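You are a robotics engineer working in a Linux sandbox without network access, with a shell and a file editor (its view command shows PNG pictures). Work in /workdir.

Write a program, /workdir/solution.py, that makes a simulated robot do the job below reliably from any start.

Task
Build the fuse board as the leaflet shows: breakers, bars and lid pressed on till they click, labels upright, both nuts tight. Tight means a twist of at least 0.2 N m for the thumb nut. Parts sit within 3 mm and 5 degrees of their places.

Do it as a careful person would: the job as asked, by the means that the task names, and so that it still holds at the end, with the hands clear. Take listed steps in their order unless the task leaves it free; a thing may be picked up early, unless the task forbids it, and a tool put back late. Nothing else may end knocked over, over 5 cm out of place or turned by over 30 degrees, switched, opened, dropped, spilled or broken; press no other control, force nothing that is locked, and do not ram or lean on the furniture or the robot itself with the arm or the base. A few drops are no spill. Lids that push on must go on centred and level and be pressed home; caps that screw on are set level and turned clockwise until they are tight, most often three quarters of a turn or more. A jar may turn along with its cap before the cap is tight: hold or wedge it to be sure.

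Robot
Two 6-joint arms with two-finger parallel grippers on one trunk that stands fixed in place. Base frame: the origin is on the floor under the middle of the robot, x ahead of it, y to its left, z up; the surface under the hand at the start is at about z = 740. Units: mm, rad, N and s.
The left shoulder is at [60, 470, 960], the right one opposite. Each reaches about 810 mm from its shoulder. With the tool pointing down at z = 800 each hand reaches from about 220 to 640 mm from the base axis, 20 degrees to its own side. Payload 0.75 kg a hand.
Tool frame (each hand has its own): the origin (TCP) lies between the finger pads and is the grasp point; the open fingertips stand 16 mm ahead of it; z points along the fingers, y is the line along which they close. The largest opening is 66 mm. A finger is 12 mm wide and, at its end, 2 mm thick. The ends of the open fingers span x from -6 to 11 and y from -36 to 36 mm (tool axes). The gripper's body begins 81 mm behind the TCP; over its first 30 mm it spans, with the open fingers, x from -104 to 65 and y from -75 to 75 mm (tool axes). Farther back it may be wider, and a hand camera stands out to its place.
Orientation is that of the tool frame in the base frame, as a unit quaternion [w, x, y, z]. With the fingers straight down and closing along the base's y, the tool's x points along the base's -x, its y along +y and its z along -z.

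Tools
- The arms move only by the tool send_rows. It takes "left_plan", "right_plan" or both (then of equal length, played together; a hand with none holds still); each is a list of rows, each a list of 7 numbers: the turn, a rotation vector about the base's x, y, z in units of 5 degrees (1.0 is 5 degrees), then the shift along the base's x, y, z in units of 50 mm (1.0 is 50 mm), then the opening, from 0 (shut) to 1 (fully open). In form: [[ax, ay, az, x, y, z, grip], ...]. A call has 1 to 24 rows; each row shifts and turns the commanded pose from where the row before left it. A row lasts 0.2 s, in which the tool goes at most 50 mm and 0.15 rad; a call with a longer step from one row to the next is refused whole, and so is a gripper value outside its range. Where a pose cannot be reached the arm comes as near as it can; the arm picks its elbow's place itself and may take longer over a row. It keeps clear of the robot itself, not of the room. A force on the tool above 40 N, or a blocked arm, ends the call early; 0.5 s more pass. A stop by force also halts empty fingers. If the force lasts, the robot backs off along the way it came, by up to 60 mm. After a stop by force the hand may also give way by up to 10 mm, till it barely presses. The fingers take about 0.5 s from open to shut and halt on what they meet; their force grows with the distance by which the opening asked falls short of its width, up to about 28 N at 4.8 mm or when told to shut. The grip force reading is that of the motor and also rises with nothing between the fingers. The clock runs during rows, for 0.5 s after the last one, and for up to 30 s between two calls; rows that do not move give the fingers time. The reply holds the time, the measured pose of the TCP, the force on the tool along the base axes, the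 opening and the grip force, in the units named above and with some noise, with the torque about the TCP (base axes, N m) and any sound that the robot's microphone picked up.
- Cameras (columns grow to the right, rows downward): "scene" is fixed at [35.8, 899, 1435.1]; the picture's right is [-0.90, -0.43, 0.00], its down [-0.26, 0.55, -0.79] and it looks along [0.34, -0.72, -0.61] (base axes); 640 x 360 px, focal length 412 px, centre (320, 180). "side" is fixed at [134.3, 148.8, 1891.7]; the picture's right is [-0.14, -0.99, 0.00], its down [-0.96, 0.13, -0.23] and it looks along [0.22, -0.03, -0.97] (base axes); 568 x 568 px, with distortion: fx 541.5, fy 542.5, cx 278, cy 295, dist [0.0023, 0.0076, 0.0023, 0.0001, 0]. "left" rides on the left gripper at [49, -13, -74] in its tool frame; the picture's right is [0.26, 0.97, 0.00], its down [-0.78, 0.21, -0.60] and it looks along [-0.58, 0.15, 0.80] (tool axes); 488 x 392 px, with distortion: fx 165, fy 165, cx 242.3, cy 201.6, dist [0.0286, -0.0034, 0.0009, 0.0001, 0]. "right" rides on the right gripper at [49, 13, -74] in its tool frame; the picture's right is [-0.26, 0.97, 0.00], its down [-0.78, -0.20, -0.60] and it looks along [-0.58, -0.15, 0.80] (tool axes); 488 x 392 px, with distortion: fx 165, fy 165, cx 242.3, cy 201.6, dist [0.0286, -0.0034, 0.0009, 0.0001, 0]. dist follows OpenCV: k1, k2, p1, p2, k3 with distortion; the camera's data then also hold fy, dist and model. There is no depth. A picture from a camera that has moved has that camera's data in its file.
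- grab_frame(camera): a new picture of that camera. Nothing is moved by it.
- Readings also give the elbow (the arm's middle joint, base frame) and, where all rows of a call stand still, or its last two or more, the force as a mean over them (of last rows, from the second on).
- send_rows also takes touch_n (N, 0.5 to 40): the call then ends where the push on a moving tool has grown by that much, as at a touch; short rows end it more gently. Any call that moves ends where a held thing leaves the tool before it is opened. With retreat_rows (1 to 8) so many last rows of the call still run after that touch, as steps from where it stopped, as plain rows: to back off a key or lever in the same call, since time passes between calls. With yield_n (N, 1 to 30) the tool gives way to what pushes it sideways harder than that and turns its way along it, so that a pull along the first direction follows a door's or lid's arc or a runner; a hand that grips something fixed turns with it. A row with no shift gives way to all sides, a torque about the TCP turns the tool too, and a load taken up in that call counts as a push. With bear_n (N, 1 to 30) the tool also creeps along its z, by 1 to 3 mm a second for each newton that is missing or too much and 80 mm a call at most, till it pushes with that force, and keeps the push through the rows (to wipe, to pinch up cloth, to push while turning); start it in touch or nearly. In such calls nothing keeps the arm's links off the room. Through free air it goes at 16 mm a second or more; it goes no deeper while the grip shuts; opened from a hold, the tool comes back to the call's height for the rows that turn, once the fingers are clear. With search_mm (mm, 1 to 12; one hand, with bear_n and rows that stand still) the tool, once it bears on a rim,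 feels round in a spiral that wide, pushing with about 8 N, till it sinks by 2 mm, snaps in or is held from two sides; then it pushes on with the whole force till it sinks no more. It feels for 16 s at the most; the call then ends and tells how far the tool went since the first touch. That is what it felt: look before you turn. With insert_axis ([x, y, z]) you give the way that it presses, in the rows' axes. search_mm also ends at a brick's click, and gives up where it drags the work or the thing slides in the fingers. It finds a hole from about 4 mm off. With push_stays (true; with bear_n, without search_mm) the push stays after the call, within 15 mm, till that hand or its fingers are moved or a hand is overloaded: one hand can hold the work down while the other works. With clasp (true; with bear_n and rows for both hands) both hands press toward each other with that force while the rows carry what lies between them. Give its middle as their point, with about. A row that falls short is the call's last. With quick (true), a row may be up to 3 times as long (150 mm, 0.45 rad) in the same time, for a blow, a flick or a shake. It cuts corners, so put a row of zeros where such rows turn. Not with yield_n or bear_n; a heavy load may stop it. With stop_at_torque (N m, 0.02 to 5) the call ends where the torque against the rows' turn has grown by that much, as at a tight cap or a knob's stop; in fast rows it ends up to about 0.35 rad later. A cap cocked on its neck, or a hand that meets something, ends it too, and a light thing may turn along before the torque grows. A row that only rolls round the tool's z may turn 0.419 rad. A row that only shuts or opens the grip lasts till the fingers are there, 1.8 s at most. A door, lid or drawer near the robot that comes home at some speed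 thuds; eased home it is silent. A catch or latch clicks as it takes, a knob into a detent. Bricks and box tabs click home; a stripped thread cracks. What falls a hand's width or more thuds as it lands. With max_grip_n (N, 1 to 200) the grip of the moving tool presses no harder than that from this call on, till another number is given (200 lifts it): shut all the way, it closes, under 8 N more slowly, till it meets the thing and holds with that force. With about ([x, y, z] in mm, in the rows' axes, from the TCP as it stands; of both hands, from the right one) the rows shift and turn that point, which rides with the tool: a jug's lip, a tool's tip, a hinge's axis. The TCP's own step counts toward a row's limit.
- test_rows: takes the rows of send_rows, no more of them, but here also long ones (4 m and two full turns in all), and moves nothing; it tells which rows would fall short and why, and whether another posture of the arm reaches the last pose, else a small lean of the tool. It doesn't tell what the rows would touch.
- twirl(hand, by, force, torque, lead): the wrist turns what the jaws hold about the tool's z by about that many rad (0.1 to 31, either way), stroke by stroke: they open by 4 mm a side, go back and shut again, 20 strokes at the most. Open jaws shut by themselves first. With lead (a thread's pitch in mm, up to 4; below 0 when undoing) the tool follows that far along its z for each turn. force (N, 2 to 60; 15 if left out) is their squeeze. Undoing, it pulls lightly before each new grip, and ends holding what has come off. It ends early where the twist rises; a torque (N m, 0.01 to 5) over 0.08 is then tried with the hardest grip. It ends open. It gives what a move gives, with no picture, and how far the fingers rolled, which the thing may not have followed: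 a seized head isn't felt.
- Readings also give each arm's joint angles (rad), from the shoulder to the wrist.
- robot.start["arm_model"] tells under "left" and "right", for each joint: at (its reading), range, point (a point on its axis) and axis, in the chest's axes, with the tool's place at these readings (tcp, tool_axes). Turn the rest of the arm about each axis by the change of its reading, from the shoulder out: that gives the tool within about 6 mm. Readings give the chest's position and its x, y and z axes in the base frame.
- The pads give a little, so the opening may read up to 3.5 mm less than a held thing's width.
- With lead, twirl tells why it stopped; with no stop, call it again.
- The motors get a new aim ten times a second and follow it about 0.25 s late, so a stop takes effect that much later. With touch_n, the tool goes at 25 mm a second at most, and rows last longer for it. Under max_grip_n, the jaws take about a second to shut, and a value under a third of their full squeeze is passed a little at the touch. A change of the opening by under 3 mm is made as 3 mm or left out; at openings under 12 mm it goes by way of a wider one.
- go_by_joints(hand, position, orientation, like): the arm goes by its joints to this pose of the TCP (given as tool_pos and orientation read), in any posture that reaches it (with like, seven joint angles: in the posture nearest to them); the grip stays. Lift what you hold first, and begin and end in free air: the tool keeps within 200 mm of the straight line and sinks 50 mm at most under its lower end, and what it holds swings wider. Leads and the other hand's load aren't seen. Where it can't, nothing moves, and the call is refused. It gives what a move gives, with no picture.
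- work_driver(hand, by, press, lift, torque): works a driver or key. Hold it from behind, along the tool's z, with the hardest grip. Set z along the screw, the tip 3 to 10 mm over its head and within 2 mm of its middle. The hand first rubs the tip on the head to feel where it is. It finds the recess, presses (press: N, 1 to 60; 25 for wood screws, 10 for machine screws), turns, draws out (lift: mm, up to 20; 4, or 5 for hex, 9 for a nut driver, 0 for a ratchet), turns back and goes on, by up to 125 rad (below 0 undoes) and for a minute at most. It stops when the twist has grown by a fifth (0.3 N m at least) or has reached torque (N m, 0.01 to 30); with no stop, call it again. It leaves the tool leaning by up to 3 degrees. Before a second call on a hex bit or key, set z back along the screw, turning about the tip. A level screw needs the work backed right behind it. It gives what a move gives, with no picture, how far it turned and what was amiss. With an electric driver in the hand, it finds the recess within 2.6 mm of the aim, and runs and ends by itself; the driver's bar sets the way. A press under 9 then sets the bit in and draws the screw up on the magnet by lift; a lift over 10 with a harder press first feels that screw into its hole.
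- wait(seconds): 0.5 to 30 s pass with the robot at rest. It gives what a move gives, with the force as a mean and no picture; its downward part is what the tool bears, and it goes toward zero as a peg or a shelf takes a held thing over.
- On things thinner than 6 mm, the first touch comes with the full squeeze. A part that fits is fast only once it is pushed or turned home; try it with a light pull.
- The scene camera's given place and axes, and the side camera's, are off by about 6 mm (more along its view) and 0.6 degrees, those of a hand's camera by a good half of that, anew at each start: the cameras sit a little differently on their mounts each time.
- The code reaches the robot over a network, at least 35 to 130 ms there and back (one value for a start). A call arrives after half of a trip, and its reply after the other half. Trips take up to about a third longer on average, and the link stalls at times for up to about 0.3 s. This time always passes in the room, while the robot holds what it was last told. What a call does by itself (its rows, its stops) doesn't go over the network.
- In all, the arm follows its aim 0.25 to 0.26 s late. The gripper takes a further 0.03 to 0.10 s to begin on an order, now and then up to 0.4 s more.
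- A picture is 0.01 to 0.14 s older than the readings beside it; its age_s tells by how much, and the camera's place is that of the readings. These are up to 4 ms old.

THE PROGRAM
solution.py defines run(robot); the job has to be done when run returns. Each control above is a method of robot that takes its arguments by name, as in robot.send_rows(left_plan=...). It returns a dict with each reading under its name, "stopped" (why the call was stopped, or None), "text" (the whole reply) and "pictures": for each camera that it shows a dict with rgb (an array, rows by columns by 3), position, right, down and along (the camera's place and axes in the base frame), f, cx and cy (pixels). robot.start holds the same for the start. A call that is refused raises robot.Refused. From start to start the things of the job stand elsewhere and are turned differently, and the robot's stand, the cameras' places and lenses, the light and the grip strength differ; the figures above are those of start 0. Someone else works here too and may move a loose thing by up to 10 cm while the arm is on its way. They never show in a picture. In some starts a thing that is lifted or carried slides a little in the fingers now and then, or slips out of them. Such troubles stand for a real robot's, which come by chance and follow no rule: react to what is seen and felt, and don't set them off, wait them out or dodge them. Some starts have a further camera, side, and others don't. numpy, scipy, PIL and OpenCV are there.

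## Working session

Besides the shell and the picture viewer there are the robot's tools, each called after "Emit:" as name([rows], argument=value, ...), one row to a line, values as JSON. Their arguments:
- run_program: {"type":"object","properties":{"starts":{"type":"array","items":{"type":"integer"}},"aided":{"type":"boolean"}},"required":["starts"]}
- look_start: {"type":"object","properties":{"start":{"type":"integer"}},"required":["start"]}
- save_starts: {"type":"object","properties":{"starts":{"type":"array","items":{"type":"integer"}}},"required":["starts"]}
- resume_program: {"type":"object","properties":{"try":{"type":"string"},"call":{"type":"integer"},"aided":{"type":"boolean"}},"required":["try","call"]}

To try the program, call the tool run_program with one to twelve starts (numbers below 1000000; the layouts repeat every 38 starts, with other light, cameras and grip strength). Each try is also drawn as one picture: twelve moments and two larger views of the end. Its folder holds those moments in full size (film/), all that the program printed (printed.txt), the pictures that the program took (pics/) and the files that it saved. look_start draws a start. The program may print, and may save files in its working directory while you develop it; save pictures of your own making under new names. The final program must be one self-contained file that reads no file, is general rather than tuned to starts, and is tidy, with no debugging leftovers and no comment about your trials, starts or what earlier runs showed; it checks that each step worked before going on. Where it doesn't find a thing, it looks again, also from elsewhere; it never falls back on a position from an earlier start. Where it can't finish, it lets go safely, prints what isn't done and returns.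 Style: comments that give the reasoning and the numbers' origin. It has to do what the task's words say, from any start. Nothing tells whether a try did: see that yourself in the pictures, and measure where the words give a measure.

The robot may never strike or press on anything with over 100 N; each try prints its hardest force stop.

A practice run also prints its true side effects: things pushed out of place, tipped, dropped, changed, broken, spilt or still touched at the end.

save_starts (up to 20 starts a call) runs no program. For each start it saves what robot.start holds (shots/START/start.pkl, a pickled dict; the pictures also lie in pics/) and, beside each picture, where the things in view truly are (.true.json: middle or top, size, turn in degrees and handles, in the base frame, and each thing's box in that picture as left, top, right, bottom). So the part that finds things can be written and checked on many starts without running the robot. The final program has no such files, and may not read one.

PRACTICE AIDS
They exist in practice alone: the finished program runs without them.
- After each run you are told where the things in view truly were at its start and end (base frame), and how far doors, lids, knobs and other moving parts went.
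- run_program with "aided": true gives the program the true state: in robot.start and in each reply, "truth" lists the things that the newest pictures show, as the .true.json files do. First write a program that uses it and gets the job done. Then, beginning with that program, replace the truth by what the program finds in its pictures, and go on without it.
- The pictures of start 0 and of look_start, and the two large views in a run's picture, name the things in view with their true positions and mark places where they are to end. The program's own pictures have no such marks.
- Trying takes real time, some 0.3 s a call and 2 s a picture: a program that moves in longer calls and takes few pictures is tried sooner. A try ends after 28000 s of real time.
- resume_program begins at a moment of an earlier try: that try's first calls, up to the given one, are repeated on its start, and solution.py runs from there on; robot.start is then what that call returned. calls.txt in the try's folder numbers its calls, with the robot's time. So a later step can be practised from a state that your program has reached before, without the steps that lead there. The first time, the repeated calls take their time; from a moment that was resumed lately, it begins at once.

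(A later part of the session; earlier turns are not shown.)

```bash
cd /workdir; cat src/70_job*  | tail -n +421
```

```text
    def move_mat(self, handle, goal):
        """Brings the mat to within 20 mm of a place. What it could push off the table's edge is first put on it."""
        scene, sought = self.scene, []
        for _ in range(16):
            if norm(self.way_to(goal)) < 20:
                return
            unknown = [part for part in scene.lost if part not in sought and self.way_to(goal)[0] < -10]
            at_edge = [part for part in scene.beside_mat if part.middle[0] < MAT[0][0] + 30 and len(part.failed) < 4]
            try:
                if unknown:
                    sought.append(unknown[0])
                    self.retrieve(unknown[0])
                elif not self.set_aside(at_edge, self.housing.middle) and not self.slide(handle, goal):
                    return
            except Trouble as trouble:
                print(f'mat: {trouble}')
                self.recover()

    # ------------------------------------------------------------ seating

    def push(self, arm, T, forces=PUSHES):
        """Presses down at T, ever harder, till it clicks, the hand has slid past it or the arm can do no more."""
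        self.touched(arm)
        for force in forces:
            height = (arm.tool.T - T)[2, 3]
            if self.clicked or height < -4 or arm.load > 33 or arm.aim[1] >= SHOULDER_END:
                break
            arm.press(shifted(T, Z * height), force)

    def insert(self, arm, seat, room):
        """Brings the held part into its seat, rim by rim, and lets it go."""
        part = arm.hand.held
        fit, module, lid = FITS[part.kind], part.kind in MODULES, part.kind == 'lid'

        def off():
            return (part.T - seat.T)[:3, 3]

        def at(height, shift=0):
            # To turn the wrist for an error that moves no corner by 0.6 mm would do more harm than good.
            near = norm(gap(part.T, seat.T)[3:]) * part.shape.radius < 0.6
            return pose((part if near else seat).T[:3, :3], seat.T[:3, 3] + Z * height + shift) @ inv(part.local)

        def check():
            view = self.check_hold(arm)
            T, body = at(fit.loose), RADII > 10
            if not arm.reaches(T) or room.headroom(place(T, balls_at(arm.hand.opening)[body]), RADII[body] - 3, 0) < 0:
                raise Trouble(f'the {part.kind} has turned in the fingers')
            return view

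        def line_up():
            """Comes over the seat, as high as the arm reaches. Returns where the way down begins."""
            aside = MODULE_ASIDE * module
            height = next((h for h in range(fit.over, int(fit.rims[0][0]) + 18, -4) if arm.reaches(at(h, 1.5 * aside))),
                          fit.rims[0][0] + 18)
            arm.travel(at(height, 1.5 * aside), self.sky)
            view = check()
            # Should the light mislead, the grommet is turned back, since it has to look darker each time.
            if part.kind == 'grommet' and groove_shade(view, part) < 0.99 - 0.15 * part.upsets:
                part.local, part.upsets = part.local @ overturned('grommet'), part.upsets + 1
                raise Trouble('the grommet is upside down')
            return at(height - 8, aside)

        def dip(start, entry, shift):
            arm.line(start, at(entry + 10, shift), speed=12)
            check()
            arm.line(at(entry + 5, shift), speed=4)
            if norm((off() - shift)[:2]) > 1.1:
                arm.line(at(entry + 3, shift), speed=4)
            arm.line(at(entry + 1, shift), at(max(entry - 10, 2 if module else -1), shift), speed=4, touch=True)

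        def sink():
            """The rest of the way from below the last rim. Tells whether the part may be let go."""
            if off()[2] > 9 and not module:
                arm.line(at(off()[2] - 4), at(-1), speed=6, touch=True)
            if module and not -1.5 < off()[1] < 2.5:
                return False
            # The comb is held off its middle, so it is pressed in later, as is what overloaded the arm before.
            if fit.clicks and part.kind != 'comb' and off()[2] < 10 and not overloaded:
                # The lid clicks at once when it is over the window's rim; on top of that, no push helps.
                self.push(arm, at(0, lead), PUSHES[:3] if lid else PUSHES)
            elif off()[2] > 2:
                arm.press(shifted(at(0), Z * off()[2]), 5)
            # A module that goes down without a click has slid out of its slot, and would slide so again.
            if module and not self.clicked and off()[2] < 1.5 and abs(off()[1]) > 1.2:
                lead[1] -= 0.6 * off()[1]
                return False
            if part.shape.radius > 25 and not self.clicked:
                # With one end caught, a long part turns in the fingers, which then go down as if it were in.
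                self.touched(arm)
                check()
            highest = 3.2 + 0.3 * misses if lid else 6.5 if module else max(fit.loose + 1.5, 5)
            return off()[2] < highest and norm(gap(part.T, seat.T)[3:5]) * part.shape.radius < 2.5

        # The arm is too soft to slide a part about on a rim, so one that catches is lifted and tried again.
        rims, aim, lead, misses, overloaded = [], np.zeros(3), np.zeros(3), 0, False
        while not self.clicked:
            if misses > 13:
                raise Trouble(f'the {part.kind} does not go into its seat')
            try:
                if rims:
                    start = shifted(arm.tool.T, Z * max(rims[0][0] + 8 - off()[2], 1))
                else:
                    rims, start = list(fit.rims), line_up()
                (entry, inside), shift = rims[0], aim + MODULE_ASIDE * (len(rims) > 1)
                dip(start, entry, shift)
                # Heights are known only to a millimetre or two, so the bound gives a little with every miss.
                if off()[2] < inside + 0.2 * misses:
                    if len(rims) > 1:
                        rims, aim = rims[1:], np.zeros(3)
                        continue
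                    if sink():
                        break
                # A caught part slides a little. The next try starts half that way back, and further out on a spiral.
                spiral = spin(2, 2.4 * misses) @ X * 0.45 * np.sqrt(misses + 1)
                aim, misses = spiral + np.clip(shift - off(), -3, 3) * (0.5, 0.5, 0), misses + 1
                # It may also have turned between the pads, and has so for sure if it stands well over the rim.
                misses += 3 * (off()[2] > entry + 5)
                self.belief.loosen(part, spreads(0, (0, 100 / part.shape.radius, 0)), PADS)
            except Stop:
                rims, misses, overloaded = [], misses + 5, True
            self.touched(arm)
        self.release(arm, room, PLAY + 1)

    def thumb(self, part):
        """Presses a part that lies in its seat with the shut fingertips. Returns the arm that did it."""
        top = (4, 0, NOSE_TOP) if part.kind in MODULES else (0, 0, 2 * part.shape.middle[2])
        planner = Planner(self.scene)
        name, T = planner.pointing(place(part.T, top) + Z * 5, FINGERTIP, 0, 0, rise=30, pushing=2)
        arm, grasp = self.use(name), inv(part.T) @ shifted(T, -Z * 5)
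        arm.travel(arm.above(T, planner.room, 20), self.sky, 0)
        self.look(arm)
        with contextlib.suppress(Stop):
            arm.line(shifted(part.T @ grasp, Z * 12), part.T @ grasp, speed=7, touch=True)
            self.push(arm, shifted(part.T @ grasp, -Z * 5), PUSHES if FITS[part.kind].clicks else PUSHES[:1])
            arm.press(arm.tool.T, 0, rows=2, rest=0)
        arm.line(arm.above(arm.tool.T, planner.room, HOVER), speed=16)
        self.belief.loosen(part, spreads((0.5, 0.5, 3), 2))
        return arm

    def shove(self, module, aim=0):
        """Slides a module along the rail to its place, and presses it there if it hasn't clicked by then."""
        planner = Planner(self.scene, module)
        name, grasp, width = planner.nose_hold()
        arm = self.use(name)
        arm.travel(arm.above(module.T @ grasp, planner.room, 25, way_out(module.T @ grasp)), self.sky, OPEN)
        self.look(arm)
        # Should the jaws miss the nose, they stop short of the lever.
        self.grip(arm, module, grasp, width, planner.room, width - 9)
        self.listen(True)
        try:
            way = Y * (aim + (module.seat.T - module.T)[1, 3])
            T = shifted(arm.tool.T, way)
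            arm.line(T, speed=2, force=3 * unit(way), touch=True)
            self.push(arm, T, PUSHES[:3])
            arm.press(arm.tool.T, 0, rows=2, rest=0)
        finally:
            self.withdraw(arm, width + PLAY + 1, planner.room)

    def realign(self):
        """A module that is shoved 2 mm along the rail pops out of its catch. Those that are furthest off are
        slid back, one by one, till it is heard to snap in again."""
        modules = [part for part in self.scene.built if part.kind in MODULES]
        for k in range(4):
            if not (self.scene.popped and modules):
                break
            try:
                for module in modules:
                    self.belief.loosen(module, spreads((0, 1, 0), 0))
                self.look(self.view_of(place(self.housing.T, Z * NOSE_TOP), np.pi * k))
                module = max(modules, key=lambda part: abs((part.T - part.seat.T)[1, 3]) - part.shoves)
                module.shoves += 1
                self.shove(module)
            except Trouble as trouble:
                print(f'rail: {trouble}')
        self.listen(False)

    def look_into(self, part, seat):
        """Looks aslant whether a part that is missed is in its seat after all: from above, its top may glare."""
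        view = self.look(self.view_aslant(place(seat.T, part.shape.middle))).view
        search, before = self.search(view, [part]), self.belief.memory()
        T = shifted(seat.T, Z * FITS[part.kind].loose)
        gain, area, _, _ = search.judge(Thing(part.kind, T))
        if gain < max(0.25 * area, CLEAR_GAIN) or not search.take(part, [T], 0.5):
            self.belief.recall(before)

    def lies_in(self, arm, part, seat):
        """Looks whether a part that was let go is over its seat and below the rim."""
        fit, nut, left_at = FITS[part.kind], part.kind == 'nut', misfit(part, seat)[1]
        guesses = [shifted(seat.T, Z * fit.loose)] + [seat.T @ overturned('nut')] * nut
        self.confirm(part, self.look(self.view_aslant(part.middle, arm.name) if nut else arm), *guesses)
        if part.local is None or misfit(part, seat)[0] > 10:
            self.look_into(part, seat)
        if part.local is None:
            raise Trouble(f'the {part.kind} is not to be seen at its seat')
        if nut and misfit(part, seat)[1] < 1.5:
            # Only on its head does a nut slide all the way down the stud.
            part.local = guesses[1]
        elif not nut and max(left_at, misfit(part, seat)[1]) > 1:
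            # A picture from above tells little of heights.
            self.belief.loosen(part, spreads((0, 0, 1.5), 0))
            self.look(self.view_aslant(part.middle, arm.name))
        across, up, turn = misfit(part, seat)
        return across < 4.5 and turn < 14 and up < fit.rims[-1][1] + 1.5

    def wring(self, arm, nut, poses, pause):
        """Turns a nut through some poses, 5 degrees apart, and counts the signs running that it is tight: a twist
        of 0.12 N m more than on the free nut, one of 0.24 more, and pads that roll aside on it. Returns the new ones."""
        start, signs = place(arm.tool.T, PADS), nut.signs
        # A tight nut may roll out of the pads, which ends the move.
        nut.signs += 1
        # A push helps the thread to catch, and later keeps the hand from lifting the housing.
        force, speed = -Z * (4 if nut.turns < 1.5 else 2.5), 44 if poses[0, 2, 2] < -0.99 else 34
        arm.follow(arm.tool.joints(poses), speed, pause, opening=0, force=force, touch=True)
        if abs(arm.hand.opening - NUT_WIDTH) > 3:
            raise Trouble('the fingers have lost the nut')
        twist, rolled = arm.twist - np.median(nut.torques), norm((place(arm.tool.T, PADS) - start)[:2]) > 3
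        new = sum(map(int, (twist > 0.12, twist > 0.24, rolled and not pause)))
        # Near the end, a turn without a sign only shows that the pads have slipped.
        nut.signs = signs + new if new or signs > 1 and nut.turns > NUT_TURNS - 0.2 else 0
        nut.torques.append(arm.twist)
        nut.local = shifted(nut.local, -Z * PITCH * len(poses) / 72 * (nut.turns < NUT_TURNS))
        nut.turns += len(poses) / 72
        return new

    def bout(self, arm, nut, stroke):
        """Turns a nut by about two turns, stroke by stroke, or till it goes hard."""
        begun = nut.turns
        while True:
            poses = stroke()
            late = nut.signs or nut.turns + len(poses) / 72 > NUT_TURNS - 0.5
            if late:
                arm.jaws(0)
                if abs(arm.hand.opening - NUT_WIDTH) > 3:
                    raise Trouble('the fingers missed the nut')
            # Near the end it goes by 25 degrees at a time, and after each sign the fingers take a fresh hold.
            for piece in np.array_split(np.arange(1, len(poses)), (len(poses) - 1) // 5 if late else 1):
                if self.wring(arm, nut, poses[piece], 0 if late else 2):
                    break
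            if goes_hard(nut) or nut.turns > begun + 1.9:
                return
            arm.follow(arm.tool.joints(stroke()[piece[-1]::-1]), 44, pause=2, rest=0, opening=NUT_OPENING)

    def screw(self, nut, seat):
        """Turns a nut down on its stud, with a look before each bout. Tells whether it is tight."""
        planner = Planner(self.scene, nut)
        name, poses = planner.strokes(seat.T)
        arm, poses = self.use(name), inv(seat.T) @ poses

        def stroke():
            return shifted(seat.T @ poses, Z * np.clip(misfit(nut, seat)[1], 0, 8))

        while not goes_hard(nut) and nut.turns < NUT_TURNS + 1.5:
            arm.travel(arm.above(stroke()[0], planner.room, 25), self.sky, NUT_OPENING)
            self.touched(arm)
            self.belief.loosen(nut, spreads((0.3, 0.3, 0.3), 0))
            self.look(arm)
            arm.line(shifted(stroke()[0], Z * 15), speed=12)
            arm.settle(stroke()[0])
            try:
                self.bout(arm, nut, stroke)
            finally:
                self.withdraw(arm, NUT_OPENING, planner.room)
        hard, nut.signs = goes_hard(nut), 0
        if hard and nut.turns > NUT_TURNS - 0.7:
            return True
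        # The count and the twist disagree, so its height decides. If it stays down however far the hand turns,
        # then weak pads slip on it.
        self.belief.loosen(nut, spreads((0, 0, 4), 0))
        self.look(self.view_aslant(nut.middle, name))
        up = misfit(nut, seat)[1]
        nut.turns, nut.downs = NUT_TURNS - max(up, 0) / PITCH, nut.downs + (up < 1.5)
        if up > 6 and not hard:
            # It has not caught the thread.
            nut.local, nut.parent, nut.turns = nut.T, self.scene.bench, None
            self.belief.admit(nut, spreads(2, 3))
        return up < 1.5 and (hard or nut.downs > 1)

    def still_on(self, nut):
        """Looks whether a nut that has given trouble is still on its stud."""
        if self.search(self.look(self.view_aslant(nut.middle)).view, [nut]).judge(nut)[0] < -CLEAR_GAIN:
            nut.lose()
            nut.parent, nut.turns = self.scene.bench, None
        return nut.turns is not None

    def finish(self, arm, part, seat):
        """Checks a part that was let go at its seat, and does what is left to do. Tells whether it is home."""
        for presses in range(3):
            if self.clicked or not self.lies_in(arm, part, seat):
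                return self.clicked
            across, up, turn = misfit(part, seat)
            if part.kind == 'nut':
                # From now on it is only turned: to pull at it would lift the housing.
                part.local, part.parent, part.turns = shifted(seat.local, Z * 7.5), self.housing, 0
                self.belief.admit(part, spreads((0.3, 0.3, 1), 0.5))
                return self.screw(part, seat)
            down = up < (1.8 if part.kind == 'grommet' else 2.5) and turn < min(5, 3 / part.shape.radius / DEG)
            if down and not FITS[part.kind].clicks:
                return True
            # What a press has not helped is taken out again. The cover is open where the thumb would press.
            if presses == (2 if FITS[part.kind].clicks and not down else 1) or part.kind in ('cover', 'sleeve'):
                break
            arm = self.thumb(part)
        if part.kind == 'grommet' and 1.8 < up < 5:
            # Its groove is 3 mm deep, so it stands on its head.
            part.local = part.T @ overturned('grommet')
        return False

    # ------------------------------------------------------------ the steps

    def plan(self, parts, seat):
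        fit = FITS[parts[0].kind]
        for skews in SKEWS:
            leg = min((Planner(self.scene, part).first_leg(shifted(seat.T, Z * fit.loose), fit.over, fit.clicks, skews)
                       for part in parts), key=lambda leg: leg.cost)
            if np.isfinite(leg.cost):
                break
        return leg

    def candidates(self, kind, seat):
        """The part that was begun with, or else all of its kind that aren't built in; sought if none is known."""
        parts = [self.in_hand] if self.in_hand else [p for p in self.scene.parts if p.kind == kind and p.seat is None]
        if self.chances and parts[0].local is None:
            # It may have dropped into its seat.
            self.look_into(parts[0], seat)
        if all(part.local is None for part in parts):
            self.retrieve(parts[0])
        return [part for part in parts if part.local is not None]

    def advance(self, parts, seat):
        """Takes one of some like parts one leg further. Tells whether it is then home."""
        if parts[0].turns is not None:
            return self.still_on(parts[0]) and self.screw(parts[0], seat)
        if self.chances and misfit(parts[0], seat)[0] < 10:
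            # It was left at its seat when something went wrong, and may only need a press.
            chances, self.chances = self.chances, self.chances - 1
            home = self.finish(self.view_of(parts[0].middle, chances * 2), parts[0], seat)
            self.chances = 0
            return home
        leg = self.plan(parts, seat)
        if not np.isfinite(leg.cost):
            self.make_room(leg.part, seat)
            return False
        part = self.in_hand = leg.part
        if not leg.last:
            self.carry(leg)
            return False
        arm, room = self.pick(leg)
        seat = Frame(nearest_alike(part.kind, seat.local, inv(self.housing.T) @ leg.goal), self.housing)
        self.chances = 2
        self.insert(arm, Frame(shifted(seat.local, MODULE_SHY * (part.kind in MODULES)), self.housing), room)
        home, self.chances = self.finish(arm, part, seat), 0
        return home

    def mount(self, kind, seat):
        """One step of the leaflet. Tells whether it is done."""
        self.in_hand, self.chances = None, 0
        self.listen(FITS[kind].clicks)
        for _ in range(16):
            try:
                parts = self.candidates(kind, seat)
                if not parts:
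                    print(f'No {kind} is to be seen.')
                    break
                home = self.advance(parts, seat)
            except Trouble as trouble:
                print(f'{kind}: {trouble}')
                self.recover()
                home = self.clicked
            if home:
                part = self.in_hand
                part.local, part.parent, part.seat = seat.local, self.housing, seat
                self.belief.admit(part, spreads((0.5, 1, 0.5), 0.5))
                print(f'The {kind} {part.report(self.clicked)}.')
                return True
        return False

    def build(self):
        left, scene = list(SEATS), self.scene
        try:
            self.survey()
            x, y, z = home = inv(scene.base.T)[:3, 3]
            aside = 0 if abs(y) < NEAR_Y / 4 else np.sign(y) * max(abs(y), NEAR_Y)
            self.move_mat(self.housing, np.array([min(x, NEAR_X), aside, z]))
            while left and self.mount(left[0][0], Frame(left[0][1], self.housing)):
                left.pop(0)
                if left:
                    self.realign()
            self.listen(False)
            # The mat goes back where it was, by a fin of the cover if that is on.
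            self.move_mat(next((thing for thing in scene.built if thing.kind == 'cover'), self.housing), home)
        except Trouble as trouble:
            print(trouble)
        for arm in self.arms.values():
            self.let_go(arm)
            with contextlib.suppress(Trouble):
                self.park(arm)
        faults = [kind for kind, _ in left] + ['a part has popped out of its catch'] * scene.popped
        print('Not done: ' + ', '.join(faults) if faults else 'The fuse board is built.')


def run(robot):
    Job(robot).build()
```

```bash
cd /workdir; cat src/60_plan*; cat dev/mk.py dev/ed.py; awk 'length>120{print FILENAME": "FNR": "length}' src/*
```

```text
# ---------------------------------------------------------------- planning

BAR_HOLDS = ([(Y, 55.5, (x, 0, 22), abs(x) / 4) for x in (0, 2.5, -2.5)]
             + [(X, 14, (0, y, 21), 0.5 + abs(y) / 7) for y in (0, 20, -20)]
             + [(Z, 33.4, (x, 0, 16.7), 2) for x in (2.5, -2.5)])
# Where a part may be held: the line along which the jaws close, its width there, the middle of the pads, and a
# cost. Holds beside the middle keep the fingertips off the mat where a thin part lies flat.
HOLDS = {
    **{kind: [(X, 44.2, (0, y, 58.5), 0.6 * (y != 0)) for y in (0, 3 * slots, -3 * slots)]
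       + [(Y, 18 * slots - 1.5, (0, 0, 56), 1)]
       + [(Z, 47.3, (x, y, 23.6), 3) for x in (33, -33) for y in (3 * slots, -3 * slots)] for kind, (slots, _) in MODULES.items()},
    'neutral': BAR_HOLDS, 'earth': BAR_HOLDS,
    'grommet': [(X, 12.6, (0, 0, z), 0) for z in (13.5, 9)]
    + [(axis, width, (x, 0, 11.2), 0.5) for axis, width in ((Y, 28.5), (Z, 22.4)) for x in (2.5, -2.5)],
    'sleeve': [(X, 15.8, (0, y, z), abs(y) / 4) for y in (0, 2.5, -2.5) for z in (10, 30)] + [(Z, 39.8, (0, 0, 19.9), 4)],
    'nut': [(X, NUT_WIDTH, WHEEL, 0), (X, NUT_WIDTH, WHEEL - 3 * Z, 2), (Z, NUT_HEIGHT, (0, 0, NUT_HEIGHT / 2), 4)],
    # The comb's teeth leave room for a finger only at the ends of its spine, or between two of them.
    'comb': [(X, 9.8, (0, y, 24), 3) for y in (75.5, -75.5)] + [(Y, 7.2, (13, y, 25.2), 0) for y in (9, -9)]
    + [(Z, 23.8, (2, 0, 11.9), 2), (Z, 23.8, (-5.5, 0, 11.9), 6)],
    'cover': [(X, 8.4, (x, 0, 43), 0) for x in (FIN_X, -FIN_X)],
    'lid': [(X, 57.3, (0, y, 14), abs(y) / 10) for y in (0, 25, -25, 50, -50)],
    # The mat's friction acts about the trough's middle, so the mat hardly turns when it is dragged by that.
    'housing': [(X, 17.2, (TROUGH_X, y, z), abs(y) / 10 + z / 4) for y in range(-45, 46, 15) for z in (22, 27, 32)],
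}
ROUND = 'sleeve', 'nut'
# The ways in which a part may be put down between two legs, if more than upright.
SET_DOWN = {'grommet': UPRIGHT + ON_END + ON_SIDE + ON_BACK, 'neutral': UPRIGHT + ON_END, 'earth': UPRIGHT + ON_END,
            'comb': UPRIGHT * 2 + ON_TEETH, **{kind: UPRIGHT * 3 + ON_SIDE[:1] for kind in ROUND},
            **{kind: UPRIGHT + ON_SIDE for kind in MODULES}}
# A leg is one pick and one place. Costs are in the same units: risk and time, by judgement.
LEG_COST, CRAMP_COSTS = 8, np.array([np.inf, 7, 3, 1, 0])
HOVER, NUT_OPENING = 40, 36
# Square grasps are tried first, then those that are askew by these degrees as well.
SKEWS = (), (8, 15), (8, 15, 22, 28)
# A hand camera's line of sight to the pads, in the tool's frame.
SIGHT = unit(PADS - (49, 0, -74))
DOWN = np.diag([-1., 1, -1])
ATTITUDES = np.array([rot(spin(2, towards * DEG) @ X * lean * DEG) @ spin(2, yaw * DEG) @ DOWN
                      for lean in range(0, 64, 7) for towards in range(0, 360, 15) for yaw in range(0, 360, 30)])


def overturned(kind):
    """The turn that stands a part on its head in the same place."""
    middle = SHAPES[kind].middle
    return pose(p=middle) @ pose(rot(X * np.pi)) @ pose(p=-middle)


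def spins(kind):
    """Turns of a round part, which make no difference to it. Half a turn will do: the jaws are alike."""
    return pose(spin(2, np.arange(0, 180, 15) * DEG if kind in ROUND else np.zeros(1)))


def ways_round(kind):
    """The ways round in which a part fits its seat. Labels, levers and the comb's teeth leave only one."""
    return np.vstack([spins(kind)] + [[HALF_TURN]] * (kind in ('grommet', 'neutral', 'earth', 'blank', 'cover', 'lid')))


def nearest_alike(kind, T, other):
    """Of the poses in which a part is just as it is at T, the one that is least turned from another."""
    if kind not in ROUND:
        return min(T @ ways_round(kind), key=lambda T: norm(gap(T, other)[3:]))
    if kind == 'sleeve' and T[:3, 2] @ other[:3, 2] < 0:
        T = T @ overturned(kind)
    R = T[:3, :3].T @ other[:3, :3]
    return T @ pose(spin(2, np.arctan2(R[1, 0] - R[0, 1], R[0, 0] + R[1, 1])))


@functools.cache
def grasps_of(kind, skews):
    """The poses of the tool in a part's frame at which only the pads meet the part, with width and cost.
    Jaws that close askew by a few degrees still hold by friction, and each degree adds 3 mm to the reach."""
    found, angles, shape = [], np.arange(0, 360, 7.5) * DEG, SHAPES[kind]
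    tilts = [(0, 1)] + list(itertools.product(np.outer(skews, (1, -1)).ravel(), (1, 2)))
    for (axis, width, point, cost), sense, (skew, about) in itertools.product(HOLDS[kind], (1, -1), tilts):
        across, tilt = np.roll(axis, 1), rot(np.roll(axis, about) * skew * DEG)
        R = tilt @ rot(np.outer(angles, axis)) @ np.c_[np.cross(sense * axis, across), sense * axis, across]
        # The pads, 10 mm wide, meet the part's corners, or their edges meet its faces. Friction holds to 31 degrees.
        cornerwise, edgewise = np.ptp(shape.hull @ tilt @ axis), width / np.cos(skew * DEG) + 0.18 * abs(skew)
        if skew and edgewise < cornerwise and abs(skew) + np.arctan(10 / width) / DEG > 31:
            continue
        width = min(cornerwise, edgewise)
        poses = pose(R, point - R @ PADS)
        # Seen along its axis, a nut glares in the lamp and shows little of how far off it is.
        glare = 4 * (kind == 'nut') * (np.abs(R[:, 2] @ SIGHT) > 0.95)
        found += itertools.compress(zip(poses, itertools.repeat(width), cost + (skew / 7) ** 2 + glare),
                                    clear_of(shape, poses, width + PLAY) & (width < OPEN - 4))
    return tuple(np.array(column) for column in zip(*found))


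# A hand takes a part, which lies at start, in a grasp and brings it to goal: its seat, if the leg is the last.
Leg = collections.namedtuple('Leg', 'cost hand part start grasp width goal last')


class Planner:
    """Weighs poses of the hands among all things but one part, and finds that part's way to its seat."""

    def __init__(self, scene, part=None):
        self.scene, self.part, self.names = scene, part, list(scene.hands)
        self.room = Room([thing for thing in scene.things if thing is not part] + scene.hazards)

    def effort(self, T, widths, rise, pushing):
        """The cost for either hand of being at poses T, of coming there from rise mm above, and of pushing there."""
        slack, weak = np.stack([hand.tool.slack(T, rise) for hand in self.scene.hands.values()], 1)
        leeway, some = np.zeros(len(T), int), np.flatnonzero(slack.max(0) > 0)
        leeway[some] = self.room.leeway(T[some], np.minimum(np.broadcast_to(widths, len(T))[some] + PLAY, OPEN))
        # Best are fingers that point down, jaws that close level and a camera that looks down on the work.
        bearing = 6 * (1 + T[:, 2, 2]) + 6 * T[:, 2, 1] ** 2 + 2 * (1 + T[:, 2, :3] @ (-0.6, 0, 0.8))
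        posture = 3 * np.exp(-np.abs(slack) / 0.08) + pushing * weak
        return np.where(slack > 0, bearing + CRAMP_COSTS[leeway] + posture, np.inf)

    def costs(self, poses, grasps, widths, rise=HOVER, pushing=0):
        """The effort by hand, pose of the part and grasp."""
        flat = poses.reshape(-1, 4, 4)
        down, skew = (flat[:, 2, :3] @ grasps[:, :3, k].T for k in (2, 1))
        i, j = np.nonzero((down < -0.25) & (np.abs(skew) < 0.75))
        costs = np.full((2, len(flat), len(grasps)), np.inf, np.float32)
        costs[:, i, j] = self.effort(flat[i] @ grasps[j], widths[j], rise, pushing)
        return costs.reshape(2, *poses.shape[:-2], len(grasps))

    def spots(self, count):
        """Random poses of the part on bare mat, most of them where both arms reach, and the cost of each."""
        shape, tries = self.part.shape, 12 * count
        R = spin(2, dice.uniform(0, 7, tries)) @ dice.choice(SET_DOWN.get(self.part.kind, UPRIGHT), tries)
        shoulders = place(self.scene.base.T, SHOULDER * (1, 0, 1))
        middles = np.c_[dice.triangular(MAT[0][0], MAT[0][0], MAT[0][1], tries),
                        shoulders[1] + dice.laplace(0, 150, tries)]
        poses = pose(R, np.c_[middles - (R @ shape.middle)[:, :2], -(R @ shape.hull.T)[:, 2].min(1)])
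        points = place(poses, np.vstack([shape.hull, shape.spots[::2]])) * (1, 1, 0)
        on_mat = (SHAPES['mat'].outside(points.reshape(-1, 3) - 4 * Z).reshape(tries, -1) < -3.9).all(1)
        some = np.flatnonzero(on_mat & (self.room.headroom(points, 0, 8) >= 0))[:count]
        return poses[some], 1.0 * (self.room.headroom(points[some], 0, 18) < 0)

    def starts(self):
        """The part's pose, in all turns that are the same to it. One of them has a round part's x level."""
        T, kind = self.part.T, self.part.kind
        if kind not in ROUND:
            return T[None]
        T = T @ pose(spin(2, np.arctan2(-T[2, 0], T[2, 1])))
        return np.vstack([T @ spins(kind)] + [T @ overturned(kind) @ spins(kind)] * (kind == 'sleeve'))

    def grasps(self, skews):
        """The part's grasps with their widths, and their costs by hand: more for those like one that failed."""
        grasps, widths, charges = grasps_of(self.part.kind, skews)
        charges = np.tile(charges, (2, 1))
        for count, (name, failed) in enumerate(self.part.failed):
            charges[self.names.index(name)] += 3 * ((grasps[:, :3, :3] * failed[:3, :3]).sum((1, 2)) > 2.85)
            # From the third failure on, the line along which the jaws closed is blamed as well.
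            charges += 6 * (count > 1) * (np.abs(grasps[:, :3, 1] @ failed[:3, 1]) > 0.85)
        return grasps, widths, charges

    def first_leg(self, seat, rise, pushing, skews, count=500):
        """The first leg of the cheapest way to a seat, by up to three places on the mat."""
        kind, (grasps, widths, charges) = self.part.kind, self.grasps(skews)
        starts, seats = self.starts(), seat @ ways_round(kind)
        picking, seating = self.costs(starts, grasps, widths), self.costs(seats, grasps, widths, rise, pushing)
        # By hand and grasp: the cost of the rest of the way once the part is held so, and where it goes next.
        direct = seating.min(1)
        onward, via, opening = direct, None, picking.min(1) + charges + LEG_COST
        if (opening + direct).min() > opening.min() + direct.min() + LEG_COST + 2:
            spots, crowding = self.spots(count // 4 if kind in ROUND else count)
            spots = spots[:, None] @ spins(kind)
            there = self.costs(spots, grasps, widths)
            for _ in range(3 * (len(spots) > 0)):
                beyond = (there + (charges + LEG_COST + onward)[:, None, None]).min((0, 2, 3)) + crowding
                via = (there + beyond[:, None, None]).reshape(2, -1, len(grasps))
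                onward = np.minimum(direct, via.min(1))
        h, g = np.unravel_index((opening + onward).argmin(), direct.shape)
        last = direct[h, g] <= onward[h, g]
        goal = seats[seating[h, :, g].argmin()] if last else spots.reshape(-1, 4, 4)[via[h, :, g].argmin()]
        return Leg((opening + onward)[h, g], self.names[h], self.part, starts[picking[h, :, g].argmin()],
                   grasps[g], widths[g], goal, last)

    def any_spot(self, grasps, widths, so_far, shunned, height=0):
        """The best hand, grasp and spot for putting the part down, away from a point. so_far is by hand and grasp."""
        spots, crowding = self.spots(400)
        spots = shifted(spots, Z * height)
        crowding += np.maximum(130 - norm(place(spots, self.part.shape.middle) - shunned, axis=1), 0) / 5
        total = self.costs(spots, grasps, widths) + crowding[:, None] + so_far[:, None]
        if not np.isfinite(total).any():
            raise Trouble(f'there is no place to put the {self.part.kind} down')
        h, s, g = np.unravel_index(total.argmin(), total.shape)
        return h, g, spots[s]

    def leg_aside(self, shunned):
        grasps, widths, charges = self.grasps(SKEWS[1])
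        starts = self.starts()
        picking = self.costs(starts, grasps, widths)
        h, g, spot = self.any_spot(grasps, widths, picking.min(1) + charges, shunned)
        return Leg(0, self.names[h], self.part, starts[picking[h, :, g].argmin()], grasps[g], widths[g], spot, False)

    def can_hold(self, poses, rise):
        """Whether a hand can hold the part at one of some poses."""
        return np.isfinite(self.costs(poses, *self.grasps(SKEWS[-1])[:2], rise)).any()

    def haul(self, shift):
        """The cost, hand, grasp and width for dragging the part by a shift, or by as much of it as can be done.
        All round the part moves along with it."""
        grasps, widths, charges = grasps_of(self.part.kind, SKEWS[1])
        total, short = self.costs(self.part.T, grasps, widths, HOVER, 0.5) + charges, np.inf
        for way in np.linspace(12, max(norm(shift) - 10, 12), 5):
            ends = shifted(self.part.T @ grasps, way * unit(shift))
            slack = np.array([hand.tool.slack(ends, HOVER)[0] for hand in self.scene.hands.values()])
            short = np.where(slack > 0, norm(shift) - way, short)
        total = total + short / 2
        h, g = np.unravel_index(total.argmin(), total.shape)
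        return total[h, g], self.names[h], grasps[g], widths[g]

    def nose_hold(self):
        """The hand, grasp and width for a module on the rail. The cover leaves only the top 3 mm of its nose free."""
        grasps, widths, charges = grasps_of(self.part.kind, ())
        free = 3 if any(thing.kind == 'cover' for thing in self.scene.built) else 12
        lowest = place(grasps, FINGERTIP)[:, 2] - 5 * np.abs(grasps[:, 2, 0])
        grasps = shifted(grasps, np.outer(NOSE_TOP - free - lowest, Z))
        total = np.where(np.abs(grasps[:, 0, 1]) > 0.99, self.costs(self.part.T, grasps, widths, 25) + charges, np.inf)
        if not np.isfinite(total).any():
            raise Trouble(f'no hand reaches the {self.part.kind}')
        h, g = np.unravel_index(total.argmin(), total.shape)
        return self.names[h], grasps[g], widths[g]

    def pointing(self, point, tip, opening, charge, rise=0, pushing=0):
        """The best hand and pose for having the tool's point tip at a point. charge adds to the attitudes' costs."""
        T = pose(ATTITUDES, point - ATTITUDES @ tip)
        total = self.effort(T, opening - PLAY, rise, pushing) + charge
        if not np.isfinite(total).any():
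            raise Trouble(f'no hand reaches {np.round(point)}')
        h, k = np.unravel_index(total.argmin(), total.shape)
        return self.names[h], T[k]

    def strokes(self, seat):
        """The hand and the row of poses, clockwise about a nut's seat, that give the longest stroke. It is best to
        stand on the nut's axis and only roll; where that is out of reach, the hand leans and swings on a cone."""
        leans = np.array([0, 15, -15, 22, -22, 30, -30, 37, -37, 45, -45])
        R = spin(1, leans * DEG) @ DOWN
        grasps = pose(R, Z * 11.5 - R @ (PADS * Z))
        # Two laps, so that no stroke is cut in two where the angles begin anew.
        nuts = seat @ pose(spin(2, -np.arange(0, 720, 5) * DEG))
        costs = self.costs(nuts, grasps, np.full(len(grasps), NUT_OPENING - PLAY))
        best = 0, None, None
        for h, g in np.ndindex(2, len(grasps)):
            q = self.scene.hands[self.names[h]].tool.joints(nuts @ grasps[g])
            smooth = np.r_[True, np.abs(np.diff(q, axis=0)).max(1) < 0.3]
            fine = np.r_[False, (costs[h, :, g] < 9) & smooth, False]
            for first, end in np.flatnonzero(np.diff(fine)).reshape(-1, 2):
                length = min(end - first, 34 if g else 56)
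                worth = length / (4 + costs[h, first:end, g].mean())
                if worth > best[0] and length > 5:
                    first += (end - first - length) // 2
                    best = worth, self.names[h], nuts[first:first + length] @ grasps[g]
        if not best[0]:
            raise Trouble('no hand can turn the nut')
        return best[1:]
import glob,sys,types
def source(upto='99'):
    return ''.join(open(f).read() for f in sorted(glob.glob('/workdir/src/*.py')) if f.split('/')[-1][:2]<=upto)
def load(upto='99'):
    import types;m=types.ModuleType("sol");sys.modules["sol"]=m;g=m.__dict__
    for f in sorted(glob.glob('/workdir/src/*.py')):
        if f.split('/')[-1][:2]<=upto: exec(compile(open(f).read(),f,'exec'),g)
    return {k:v for k,v in g.items() if not k.startswith("__")}
def sub(f,a,b):
    f='/workdir/src/'+f.replace('.py','')+'.py' if '/' not in f else f
    s=open(f).read(); assert s.count(a)==1,(f,a,s.count(a)); open(f,'w').write(s.replace(a,b))
def cut(f,a,b,new):
    f='/workdir/src/'+f.replace('.py','')+'.py' if '/' not in f else f
    s=open(f).read(); assert s.count(a)==1,(f,a,s.count(a));i=s.index(a);j=len(s) if b is None else s.index(b,i); open(f,'w').write(s[:i]+new+s[j:])
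src/50_motion.py: 97: 121
src/60_plan.py: 13: 131
src/60_plan.py: 17: 122
src/70_job.py: 211: 122
src/70_job.py: 628: 121
```

```bash
cd /workdir; ./py dev/q.py 020_start304 400 470 2>&1 | cut -c1-230 | head -120; cat src/45_scene.py | head -90
```

```text
400 send r rows 4 q [ 0.567  0.967  0.911  0.766  0.976 -1.318] aim [ 0.569  0.967  0.919  0.763  0.969 -1.316] F [-15.5  -9.8   9.9] 24.3 []
401 send r rows 2 q [ 0.565  0.969  0.906  0.764  0.981 -1.321] aim [ 0.568  0.929  0.919  0.772  0.966 -1.318] F [3.5 1.6 3.1] 24.3 []
402 send r rows 2 q [ 0.565  0.969  0.904  0.768  0.976 -1.323] aim [ 0.568  0.929  0.919  0.772  0.966 -1.318] F [-0.4  0.1 -0.4] 31.4 []
403 send r rows 5 q [ 0.565  0.925  0.857  0.73   1.045 -1.253] aim [ 0.57   0.857  0.873  0.733  1.037 -1.251] F [ 2.9  1.4 -5.5] 31.4 []
404 send r rows 7 q [0.663 0.778 1.045 0.305 1.049 0.061] aim [0.669 0.721 1.059 0.302 1.049 0.073] F [14.6 10.9 -3. ] 65.9 []
406 send r rows 7 q [ 0.553  1.121  0.499  0.672  1.314 -1.265] aim [ 0.557  1.084  0.533  0.675  1.3   -1.273] F [-18.9 -10.6   0. ] 35.9 []
408 send r rows 4 q [ 0.559  1.119  0.501  0.67   1.299 -1.283] aim [ 0.564  1.049  0.567  0.678  1.267 -1.293] F [13.4  7.8 -0.8] 35.9 []
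409 send r rows 5 q [ 0.555  1.121  0.545  0.702  1.253 -1.309] aim [ 0.565  1.106  0.591  0.688  1.235 -1.316] F [ 8.1  1.9 13.8] 35.9 []
410 send r rows 4 q [ 0.559  1.117  0.546  0.691  1.246 -1.309] aim [ 0.567  1.079  0.592  0.681  1.234 -1.317] F [17.5  7.9  7.2] 35.9 []
411 send r rows 22 q [ 0.916  1.157  0.471 -0.581  1.323  1.312] aim [ 0.924  1.159  0.488 -0.57   1.309  1.334] F [-17.4 -19.4  13.7] 0.0 []
412 send r rows 2 q [ 0.918  1.161  0.463 -0.585  1.33   1.314] aim [ 0.924  1.159  0.488 -0.57   1.309  1.334] F [-12.4 -15.   13.7] 2.5 []
413 send r rows 5 q [ 0.922  1.173  0.351 -0.572  1.407  1.243] aim [ 0.923  1.136  0.377 -0.576  1.399  1.256] F [ -8.2 -11.5   0.9] 35.9 []
414 send r rows 9 q [0.667 0.782 1.044 0.293 1.047 0.075] aim [0.666 0.723 1.057 0.302 1.04  0.071] F [15.2 12.4 -1.3] 65.9 []
416 send r rows 8 q [ 0.555  1.114  0.513  0.672  1.306 -1.276] aim [ 0.558  1.082  0.541  0.675  1.292 -1.277] F [-8.5 -4.6  1.7] 35.9 []
418 send r rows 4 q [ 0.557  1.11   0.557  0.679  1.276 -1.299] aim [ 0.565  1.042  0.584  0.679  1.26  -1.293] F [21.4 11.7 -2.7] 35.9 []
419 send r rows 4 q [ 0.562  1.122  0.583  0.677  1.246 -1.312] aim [ 0.567  1.099  0.607  0.684  1.228 -1.311] F [-2.  -2.   2.8] 35.9 []
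420 send r rows 3 q [ 0.559  1.124  0.59   0.679  1.237 -1.314] aim [ 0.56   1.056  0.609  0.69   1.226 -1.314] F [ 1.3  1.  -4.4] 35.9 []
421 send r rows 2 q [ 0.559  1.124  0.588  0.677  1.239 -1.314] aim [ 0.56   1.056  0.609  0.69   1.226 -1.314] F [-1.1  0.2 -1.8] 24.9 []
422 send r rows 7 q [ 0.634  0.859  1.114  0.588  0.707 -0.895] aim [ 0.64   0.801  1.129  0.583  0.701 -0.884] F [17.7 12.5 -1.2] 24.9 []
423 send r rows 7 q [ 0.752  0.799  1.227 -0.04   0.503  0.155] aim [ 0.759  0.756  1.231 -0.052  0.512  0.166] F [10.1  9.3  1.1] 24.9 []
424 send r rows 6 q [ 0.864  0.897  1.033 -0.527  0.817  1.051] aim [ 0.87   0.883  1.035 -0.537  0.816  1.057] F [ -8.6 -13.3   2.2] 24.9 []
425 send r rows 7 q [ 0.918  1.178  0.478 -0.567  1.318  1.323] aim [ 0.924  1.153  0.497 -0.57   1.307  1.34 ] F [-14.5 -19.3   2. ] 24.9 []
426 send r rows 17 q [ 0.559  1.133  0.555  0.681  1.257 -1.302] aim [ 0.56   1.098  0.59   0.686  1.239 -1.315] F [-15.9  -9.4   0.6] 35.7 []
427 send r rows 22 q [ 0.915  1.161  0.496 -0.571  1.304  1.326] aim [ 0.924  1.153  0.498 -0.571  1.306  1.34 ] F [-14.4 -18.3   5.3] 24.9 []
428 send r rows 17 q [ 0.559  1.127  0.567  0.679  1.248 -1.311] aim [ 0.56   1.098  0.591  0.686  1.237 -1.316] F [-17.6  -9.3   0.4] 35.7 []
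429 send r rows 22 q [ 0.916  1.161  0.499 -0.572  1.302  1.328] aim [ 0.924  1.153  0.499 -0.571  1.305  1.34 ] F [-10.4 -14.    5.6] 24.9 []
430 send r rows 17 q [ 0.559  1.126  0.569  0.679  1.25  -1.311] aim [ 0.56   1.098  0.592  0.686  1.236 -1.317] F [-19.4 -11.    1.4] 35.9 []
431 send r rows 22 q [ 0.916  1.155  0.51  -0.572  1.295  1.332] aim [ 0.925  1.153  0.5   -0.571  1.304  1.341] F [-12.6 -17.8   4. ] 24.9 []
432 send r rows 17 q [ 0.559  1.129  0.565  0.681  1.248 -1.304] aim [ 0.56   1.098  0.593  0.686  1.235 -1.317] F [-19.1 -10.9   1.3] 35.9 []
433 send r rows 22 q [ 0.916  1.161  0.501 -0.572  1.3    1.326] aim [ 0.925  1.152  0.5   -0.571  1.303  1.341] F [-12.1 -17.4   4.6] 24.3 []
434 send r rows 17 q [ 0.557  1.126  0.576  0.679  1.241 -1.312] aim [ 0.56   1.098  0.594  0.686  1.234 -1.318] F [-19.7 -10.9   0.5] 36.5 []
435 send r rows 22 q [ 0.916  1.161  0.503 -0.571  1.295  1.325] aim [ 0.925  1.15   0.5   -0.573  1.302  1.341] F [-13.7 -18.4   3.3] 24.3 []
436 send r rows 2 q [ 0.916  1.161  0.506 -0.569  1.292  1.332] aim [ 0.925  1.15   0.5   -0.573  1.302  1.341] F [3.3 4.1 2.6] 36.3 []
437 send r rows 5 q [ 0.916  1.154  0.386 -0.555  1.384  1.251] aim [ 0.921  1.075  0.419 -0.556  1.377  1.262] F [ 7.3  8.9 -4.4] 36.3 []
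438 send r rows 11 q [ 0.559  1.091  0.564  0.67   1.281 -1.279] aim [ 0.56   1.073  0.575  0.678  1.274 -1.281] F [4.4 2.1 3.5] 36.3 []
440 send r rows 3 q [ 0.555  1.126  0.532  0.674  1.286 -1.292] aim [ 0.56   1.104  0.534  0.679  1.283 -1.288] F [-17.4 -10.5   0.7] 36.3 []
441 send r rows 4 q [ 0.557  1.148  0.534  0.681  1.265 -1.307] aim [ 0.564  1.117  0.567  0.684  1.246 -1.307] F [-2.4 -1.   3.4] 36.3 []
442 send r rows 22 q [ 0.913  1.173  0.483 -0.569  1.302  1.323] aim [ 0.922  1.165  0.467 -0.57   1.314  1.328] F [-11.2 -17.3   2.8] 24.3 []
443 send r rows 17 q [ 0.555  1.155  0.515  0.675  1.276 -1.299] aim [ 0.559  1.117  0.554  0.682  1.254 -1.31 ] F [-18.6 -10.4   0.8] 36.5 []
444 send r rows 22 q [ 0.915  1.183  0.457 -0.567  1.318  1.314] aim [ 0.922  1.165  0.468 -0.57   1.313  1.328] F [-15.2 -18.8   3.8] 24.3 []
445 send r rows 17 q [ 0.559  1.148  0.527  0.674  1.264 -1.304] aim [ 0.559  1.117  0.555  0.682  1.252 -1.311] F [-19.2 -11.    1.4] 36.3 []
446 send r rows 22 q [ 0.913  1.178  0.466 -0.567  1.309  1.312] aim [ 0.922  1.165  0.469 -0.57   1.312  1.328] F [-10.7 -15.5   3.2] 24.3 []
447 send r rows 17 q [ 0.555  1.147  0.532  0.675  1.264 -1.311] aim [ 0.559  1.117  0.556  0.682  1.251 -1.312] F [-19.5 -11.2   1.7] 36.5 []
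448 send r rows 22 q [ 0.915  1.166  0.492 -0.569  1.297  1.318] aim [ 0.923  1.165  0.47  -0.571  1.31   1.328] F [-11.7 -16.3   2.4] 24.3 []
449 send r rows 17 q [ 0.555  1.15   0.524  0.675  1.267 -1.311] aim [ 0.559  1.117  0.557  0.682  1.25  -1.313] F [-18.1 -10.5   1.2] 36.5 []
450 send r rows 22 q [ 0.911  1.176  0.469 -0.567  1.306  1.311] aim [ 0.923  1.164  0.471 -0.571  1.309  1.329] F [-12.2 -19.3   3.5] 24.3 []
451 send r rows 17 q [ 0.555  1.147  0.531  0.675  1.262 -1.304] aim [ 0.56   1.117  0.558  0.682  1.249 -1.313] F [-18.9 -11.4   2.5] 36.3 []
452 send r rows 22 q [ 0.913  1.171  0.48  -0.567  1.3    1.314] aim [ 0.923  1.164  0.472 -0.571  1.308  1.329] F [-13.6 -18.3   2.9] 24.3 []
453 send r rows 2 q [ 0.913  1.171  0.482 -0.565  1.299  1.321] aim [ 0.923  1.164  0.472 -0.571  1.308  1.329] F [3.2 3.1 2.8] 36.5 []
454 send r rows 5 q [ 0.913  1.154  0.389 -0.546  1.381  1.236] aim [ 0.919  1.113  0.388 -0.552  1.387  1.249] F [ 2.6  3.6 -1.6] 36.5 []
455 send r rows 11 q [ 0.555  1.127  0.489  0.663  1.312 -1.265] aim [ 0.56   1.093  0.536  0.674  1.289 -1.276] F [3.9 2.7 2.8] 36.5 []
457 send r rows 3 q [ 0.555  1.173  0.419  0.667  1.321 -1.267] aim [ 0.563  1.119  0.494  0.679  1.283 -1.286] F [ 0.2 -0.8  3.2] 36.5 []
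458 send r rows 5 q [ 0.553  1.159  0.473  0.681  1.281 -1.299] aim [ 0.563  1.096  0.529  0.687  1.255 -1.308] F [-0.2 -0.1 -0.8] 36.5 []
459 send r rows 4 q [ 0.555  1.162  0.471  0.684  1.279 -1.292] aim [ 0.565  1.139  0.534  0.68   1.253 -1.309] F [-9.3 -8.  11. ] 36.7 []
460 send r rows 22 q [ 0.911  1.185  0.428 -0.571  1.326  1.295] aim [ 0.92   1.181  0.442 -0.566  1.314  1.314] F [-15.  -17.9   9.3] 0.0 []
461 send r rows 2 q [ 0.911  1.176  0.447 -0.581  1.318  1.302] aim [ 0.92   1.181  0.442 -0.566  1.314  1.314] F [ 1.2  3.9 13.6] 2.9 []
462 send r rows 5 q [ 0.913  1.189  0.365 -0.56   1.379  1.23 ] aim [ 0.919  1.135  0.377 -0.572  1.379  1.247] F [-6.2 -9.1 -6.1] 2.7 []
463 send r rows 9 q [0.663 0.787 1.037 0.295 1.045 0.066] aim [0.665 0.734 1.044 0.303 1.038 0.065] F [14.2 13.  -1.4] 65.7 []
465 send r rows 7 q [ 0.571  1.054  0.59   0.616  1.25  -1.178] aim [ 0.576  1.032  0.598  0.624  1.242 -1.178] F [-19.6 -12.   -1.1] 35.7 []
467 send r rows 4 q [ 0.576  1.066  0.609  0.623  1.216 -1.197] aim [ 0.584  1.037  0.643  0.629  1.199 -1.197] F [4.8 2.9 4.1] 35.7 []
468 send r rows 4 q [ 0.576  1.077  0.632  0.632  1.19  -1.222] aim [ 0.585  1.048  0.666  0.634  1.169 -1.216] F [4.1 2.2 3.5] 35.7 []
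469 send r rows 3 q [ 0.578  1.079  0.62   0.621  1.196 -1.201] aim [ 0.585  1.008  0.668  0.629  1.166 -1.209] F [-7.5 -3.9 -3.9] 35.7 []
470 send r rows 2 q [ 0.578  1.072  0.635  0.628  1.185 -1.21 ] aim [ 0.585  1.008  0.668  0.629  1.166 -1.209] F [20.5 13.   0.6] 24.9 []


# ---------------------------------------------------------------- the scene

def first_gain(picture):
    """A guess at the gains that take out a camera's colour cast: the palest things in view are white."""
    pixels = np.asarray(picture['rgb'], float)[::3, ::3].reshape(-1, 3)
    pale = pixels.min(1)
    return RGB[COLOUR['white']] / np.median(pixels[pale >= np.percentile(pale, 96)], 0)


class Hand:
    """What is known of one hand: its pose, the place of its camera, its opening and what it holds."""

    def __init__(self, name, scene, start):
        self.name, self.tool = name, Tool(1 if name == 'right' else -1, scene.base)
        self.mount = Frame(inv(read_pose(start, name)) @ camera_pose(start['pictures'][name]), self.tool)
        self.opening, self.held, self.gain, self.pictures, self.seen_at = OPEN, None, None, 0, np.zeros(6)
        # The joints read 1 to 3 degrees off; the camera sits some 3 mm and 0.3 degrees off its drawn place.
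        scene.belief.admit(self.tool, np.repeat([2 * DEG, WANDER], 6))
        scene.belief.admit(self.mount, spreads((3, 2, 4), 0.35))

    def fingers(self):
        """Both blades, then the coarser parts of the gripper, which only serve to mask what they hide."""
        sides = [(side, pose(p=Y * side * self.opening / 2)) for side in (1, -1)]
        return ([Thing(('blade', side), T, self.tool, plain=False) for side, T in sides]
                + [Thing(('knuckle', side), T, self.tool, plain=False) for side, T in sides]
                + [Thing('palm', np.eye(4), self.tool, plain=False)])


class Part(Thing):
    """A part of the board. Its pose is None while it isn't found. It remembers the grasps that failed on it."""

    def __init__(self, kind):
        super().__init__(kind)
        self.seat, self.last, self.failed = None, None, []
        # How often a grommet was found upside down since it was last lost, and how often a module was slid back.
        self.upsets, self.shoves = 0, 0
        # For a nut: its turns on the stud, the signs that it is tight, and how often it was seen to be down.
        self.turns, self.signs, self.downs = None, 0, 0
        # The twists that were read while it turned; the joints' friction alone makes about 0.1 N m.
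        self.torques = [0.1]

    def report(self, clicked):
        if self.turns is None:
            return 'has clicked in' if clicked else 'is seen in its seat'
        return f'is down after {self.turns:.1f} turns, twisted by {max(self.torques) - np.median(self.torques):.2f} N m'

    def lose(self):
        self.last, self.local, self.upsets = self.last if self.local is None else self.middle, None, 0


class Scene:
    """All things in the mat's frame, whose origin lies under the middle of the housing."""

    def __init__(self, start):
        self.belief, self.bench = Belief(), Frame(np.eye(4))
        # The housing stands within the left arm's reach, on a level table whose top is at z = 740.
        self.base = Frame(pose(p=(-560, -90, -748)))
        self.belief.admit(self.base, spreads((45, 65, 3), (0.1, 0.1, 0.5)))
        self.mat, self.table, self.housing = (Thing(k, np.eye(4), self.bench) for k in ('mat', 'table', 'housing'))
        self.belief.admit(self.housing, spreads((1, 1, 0.1), (0.02, 0.02, 0.2)))
        self.belief.admit(self.table, spreads(0.01, 0.001))
        self.fixed, self.parts = [self.mat, self.table, self.housing], [Part(kind) for kind, _ in SEATS]
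        for part in self.parts:
            self.belief.admit(part, np.zeros(6))
        # The leaflet stands behind the housing. It is only kept clear of, as is the robot's own trunk.
        self.leaflet = Thing('leaflet', pose(p=(165, -25, 0)), self.bench)
        self.hazards = [self.leaflet, Thing('trunk', np.eye(4), self.base)]
        self.hands, self.surveyed = {name: Hand(name, self, start) for name in ('left', 'right')}, False
        # How many catches hold, by what has been heard.
        self.caught = 0

    @property
    def things(self):
        return self.fixed + [part for part in self.parts if part.local is not None]

    @property
    def loose(self):
        return [part for part in self.parts if part.local is not None and part.parent is self.bench]

    @property
    def beside_mat(self):
        return [part for part in self.loose if self.mat.shape.outside((part.middle * (1, 1, 0) - 4 * Z)[None])[0] > 0]

    @property
    def lost(self):
        return [part for part in self.parts if part.local is None]

    @property
```

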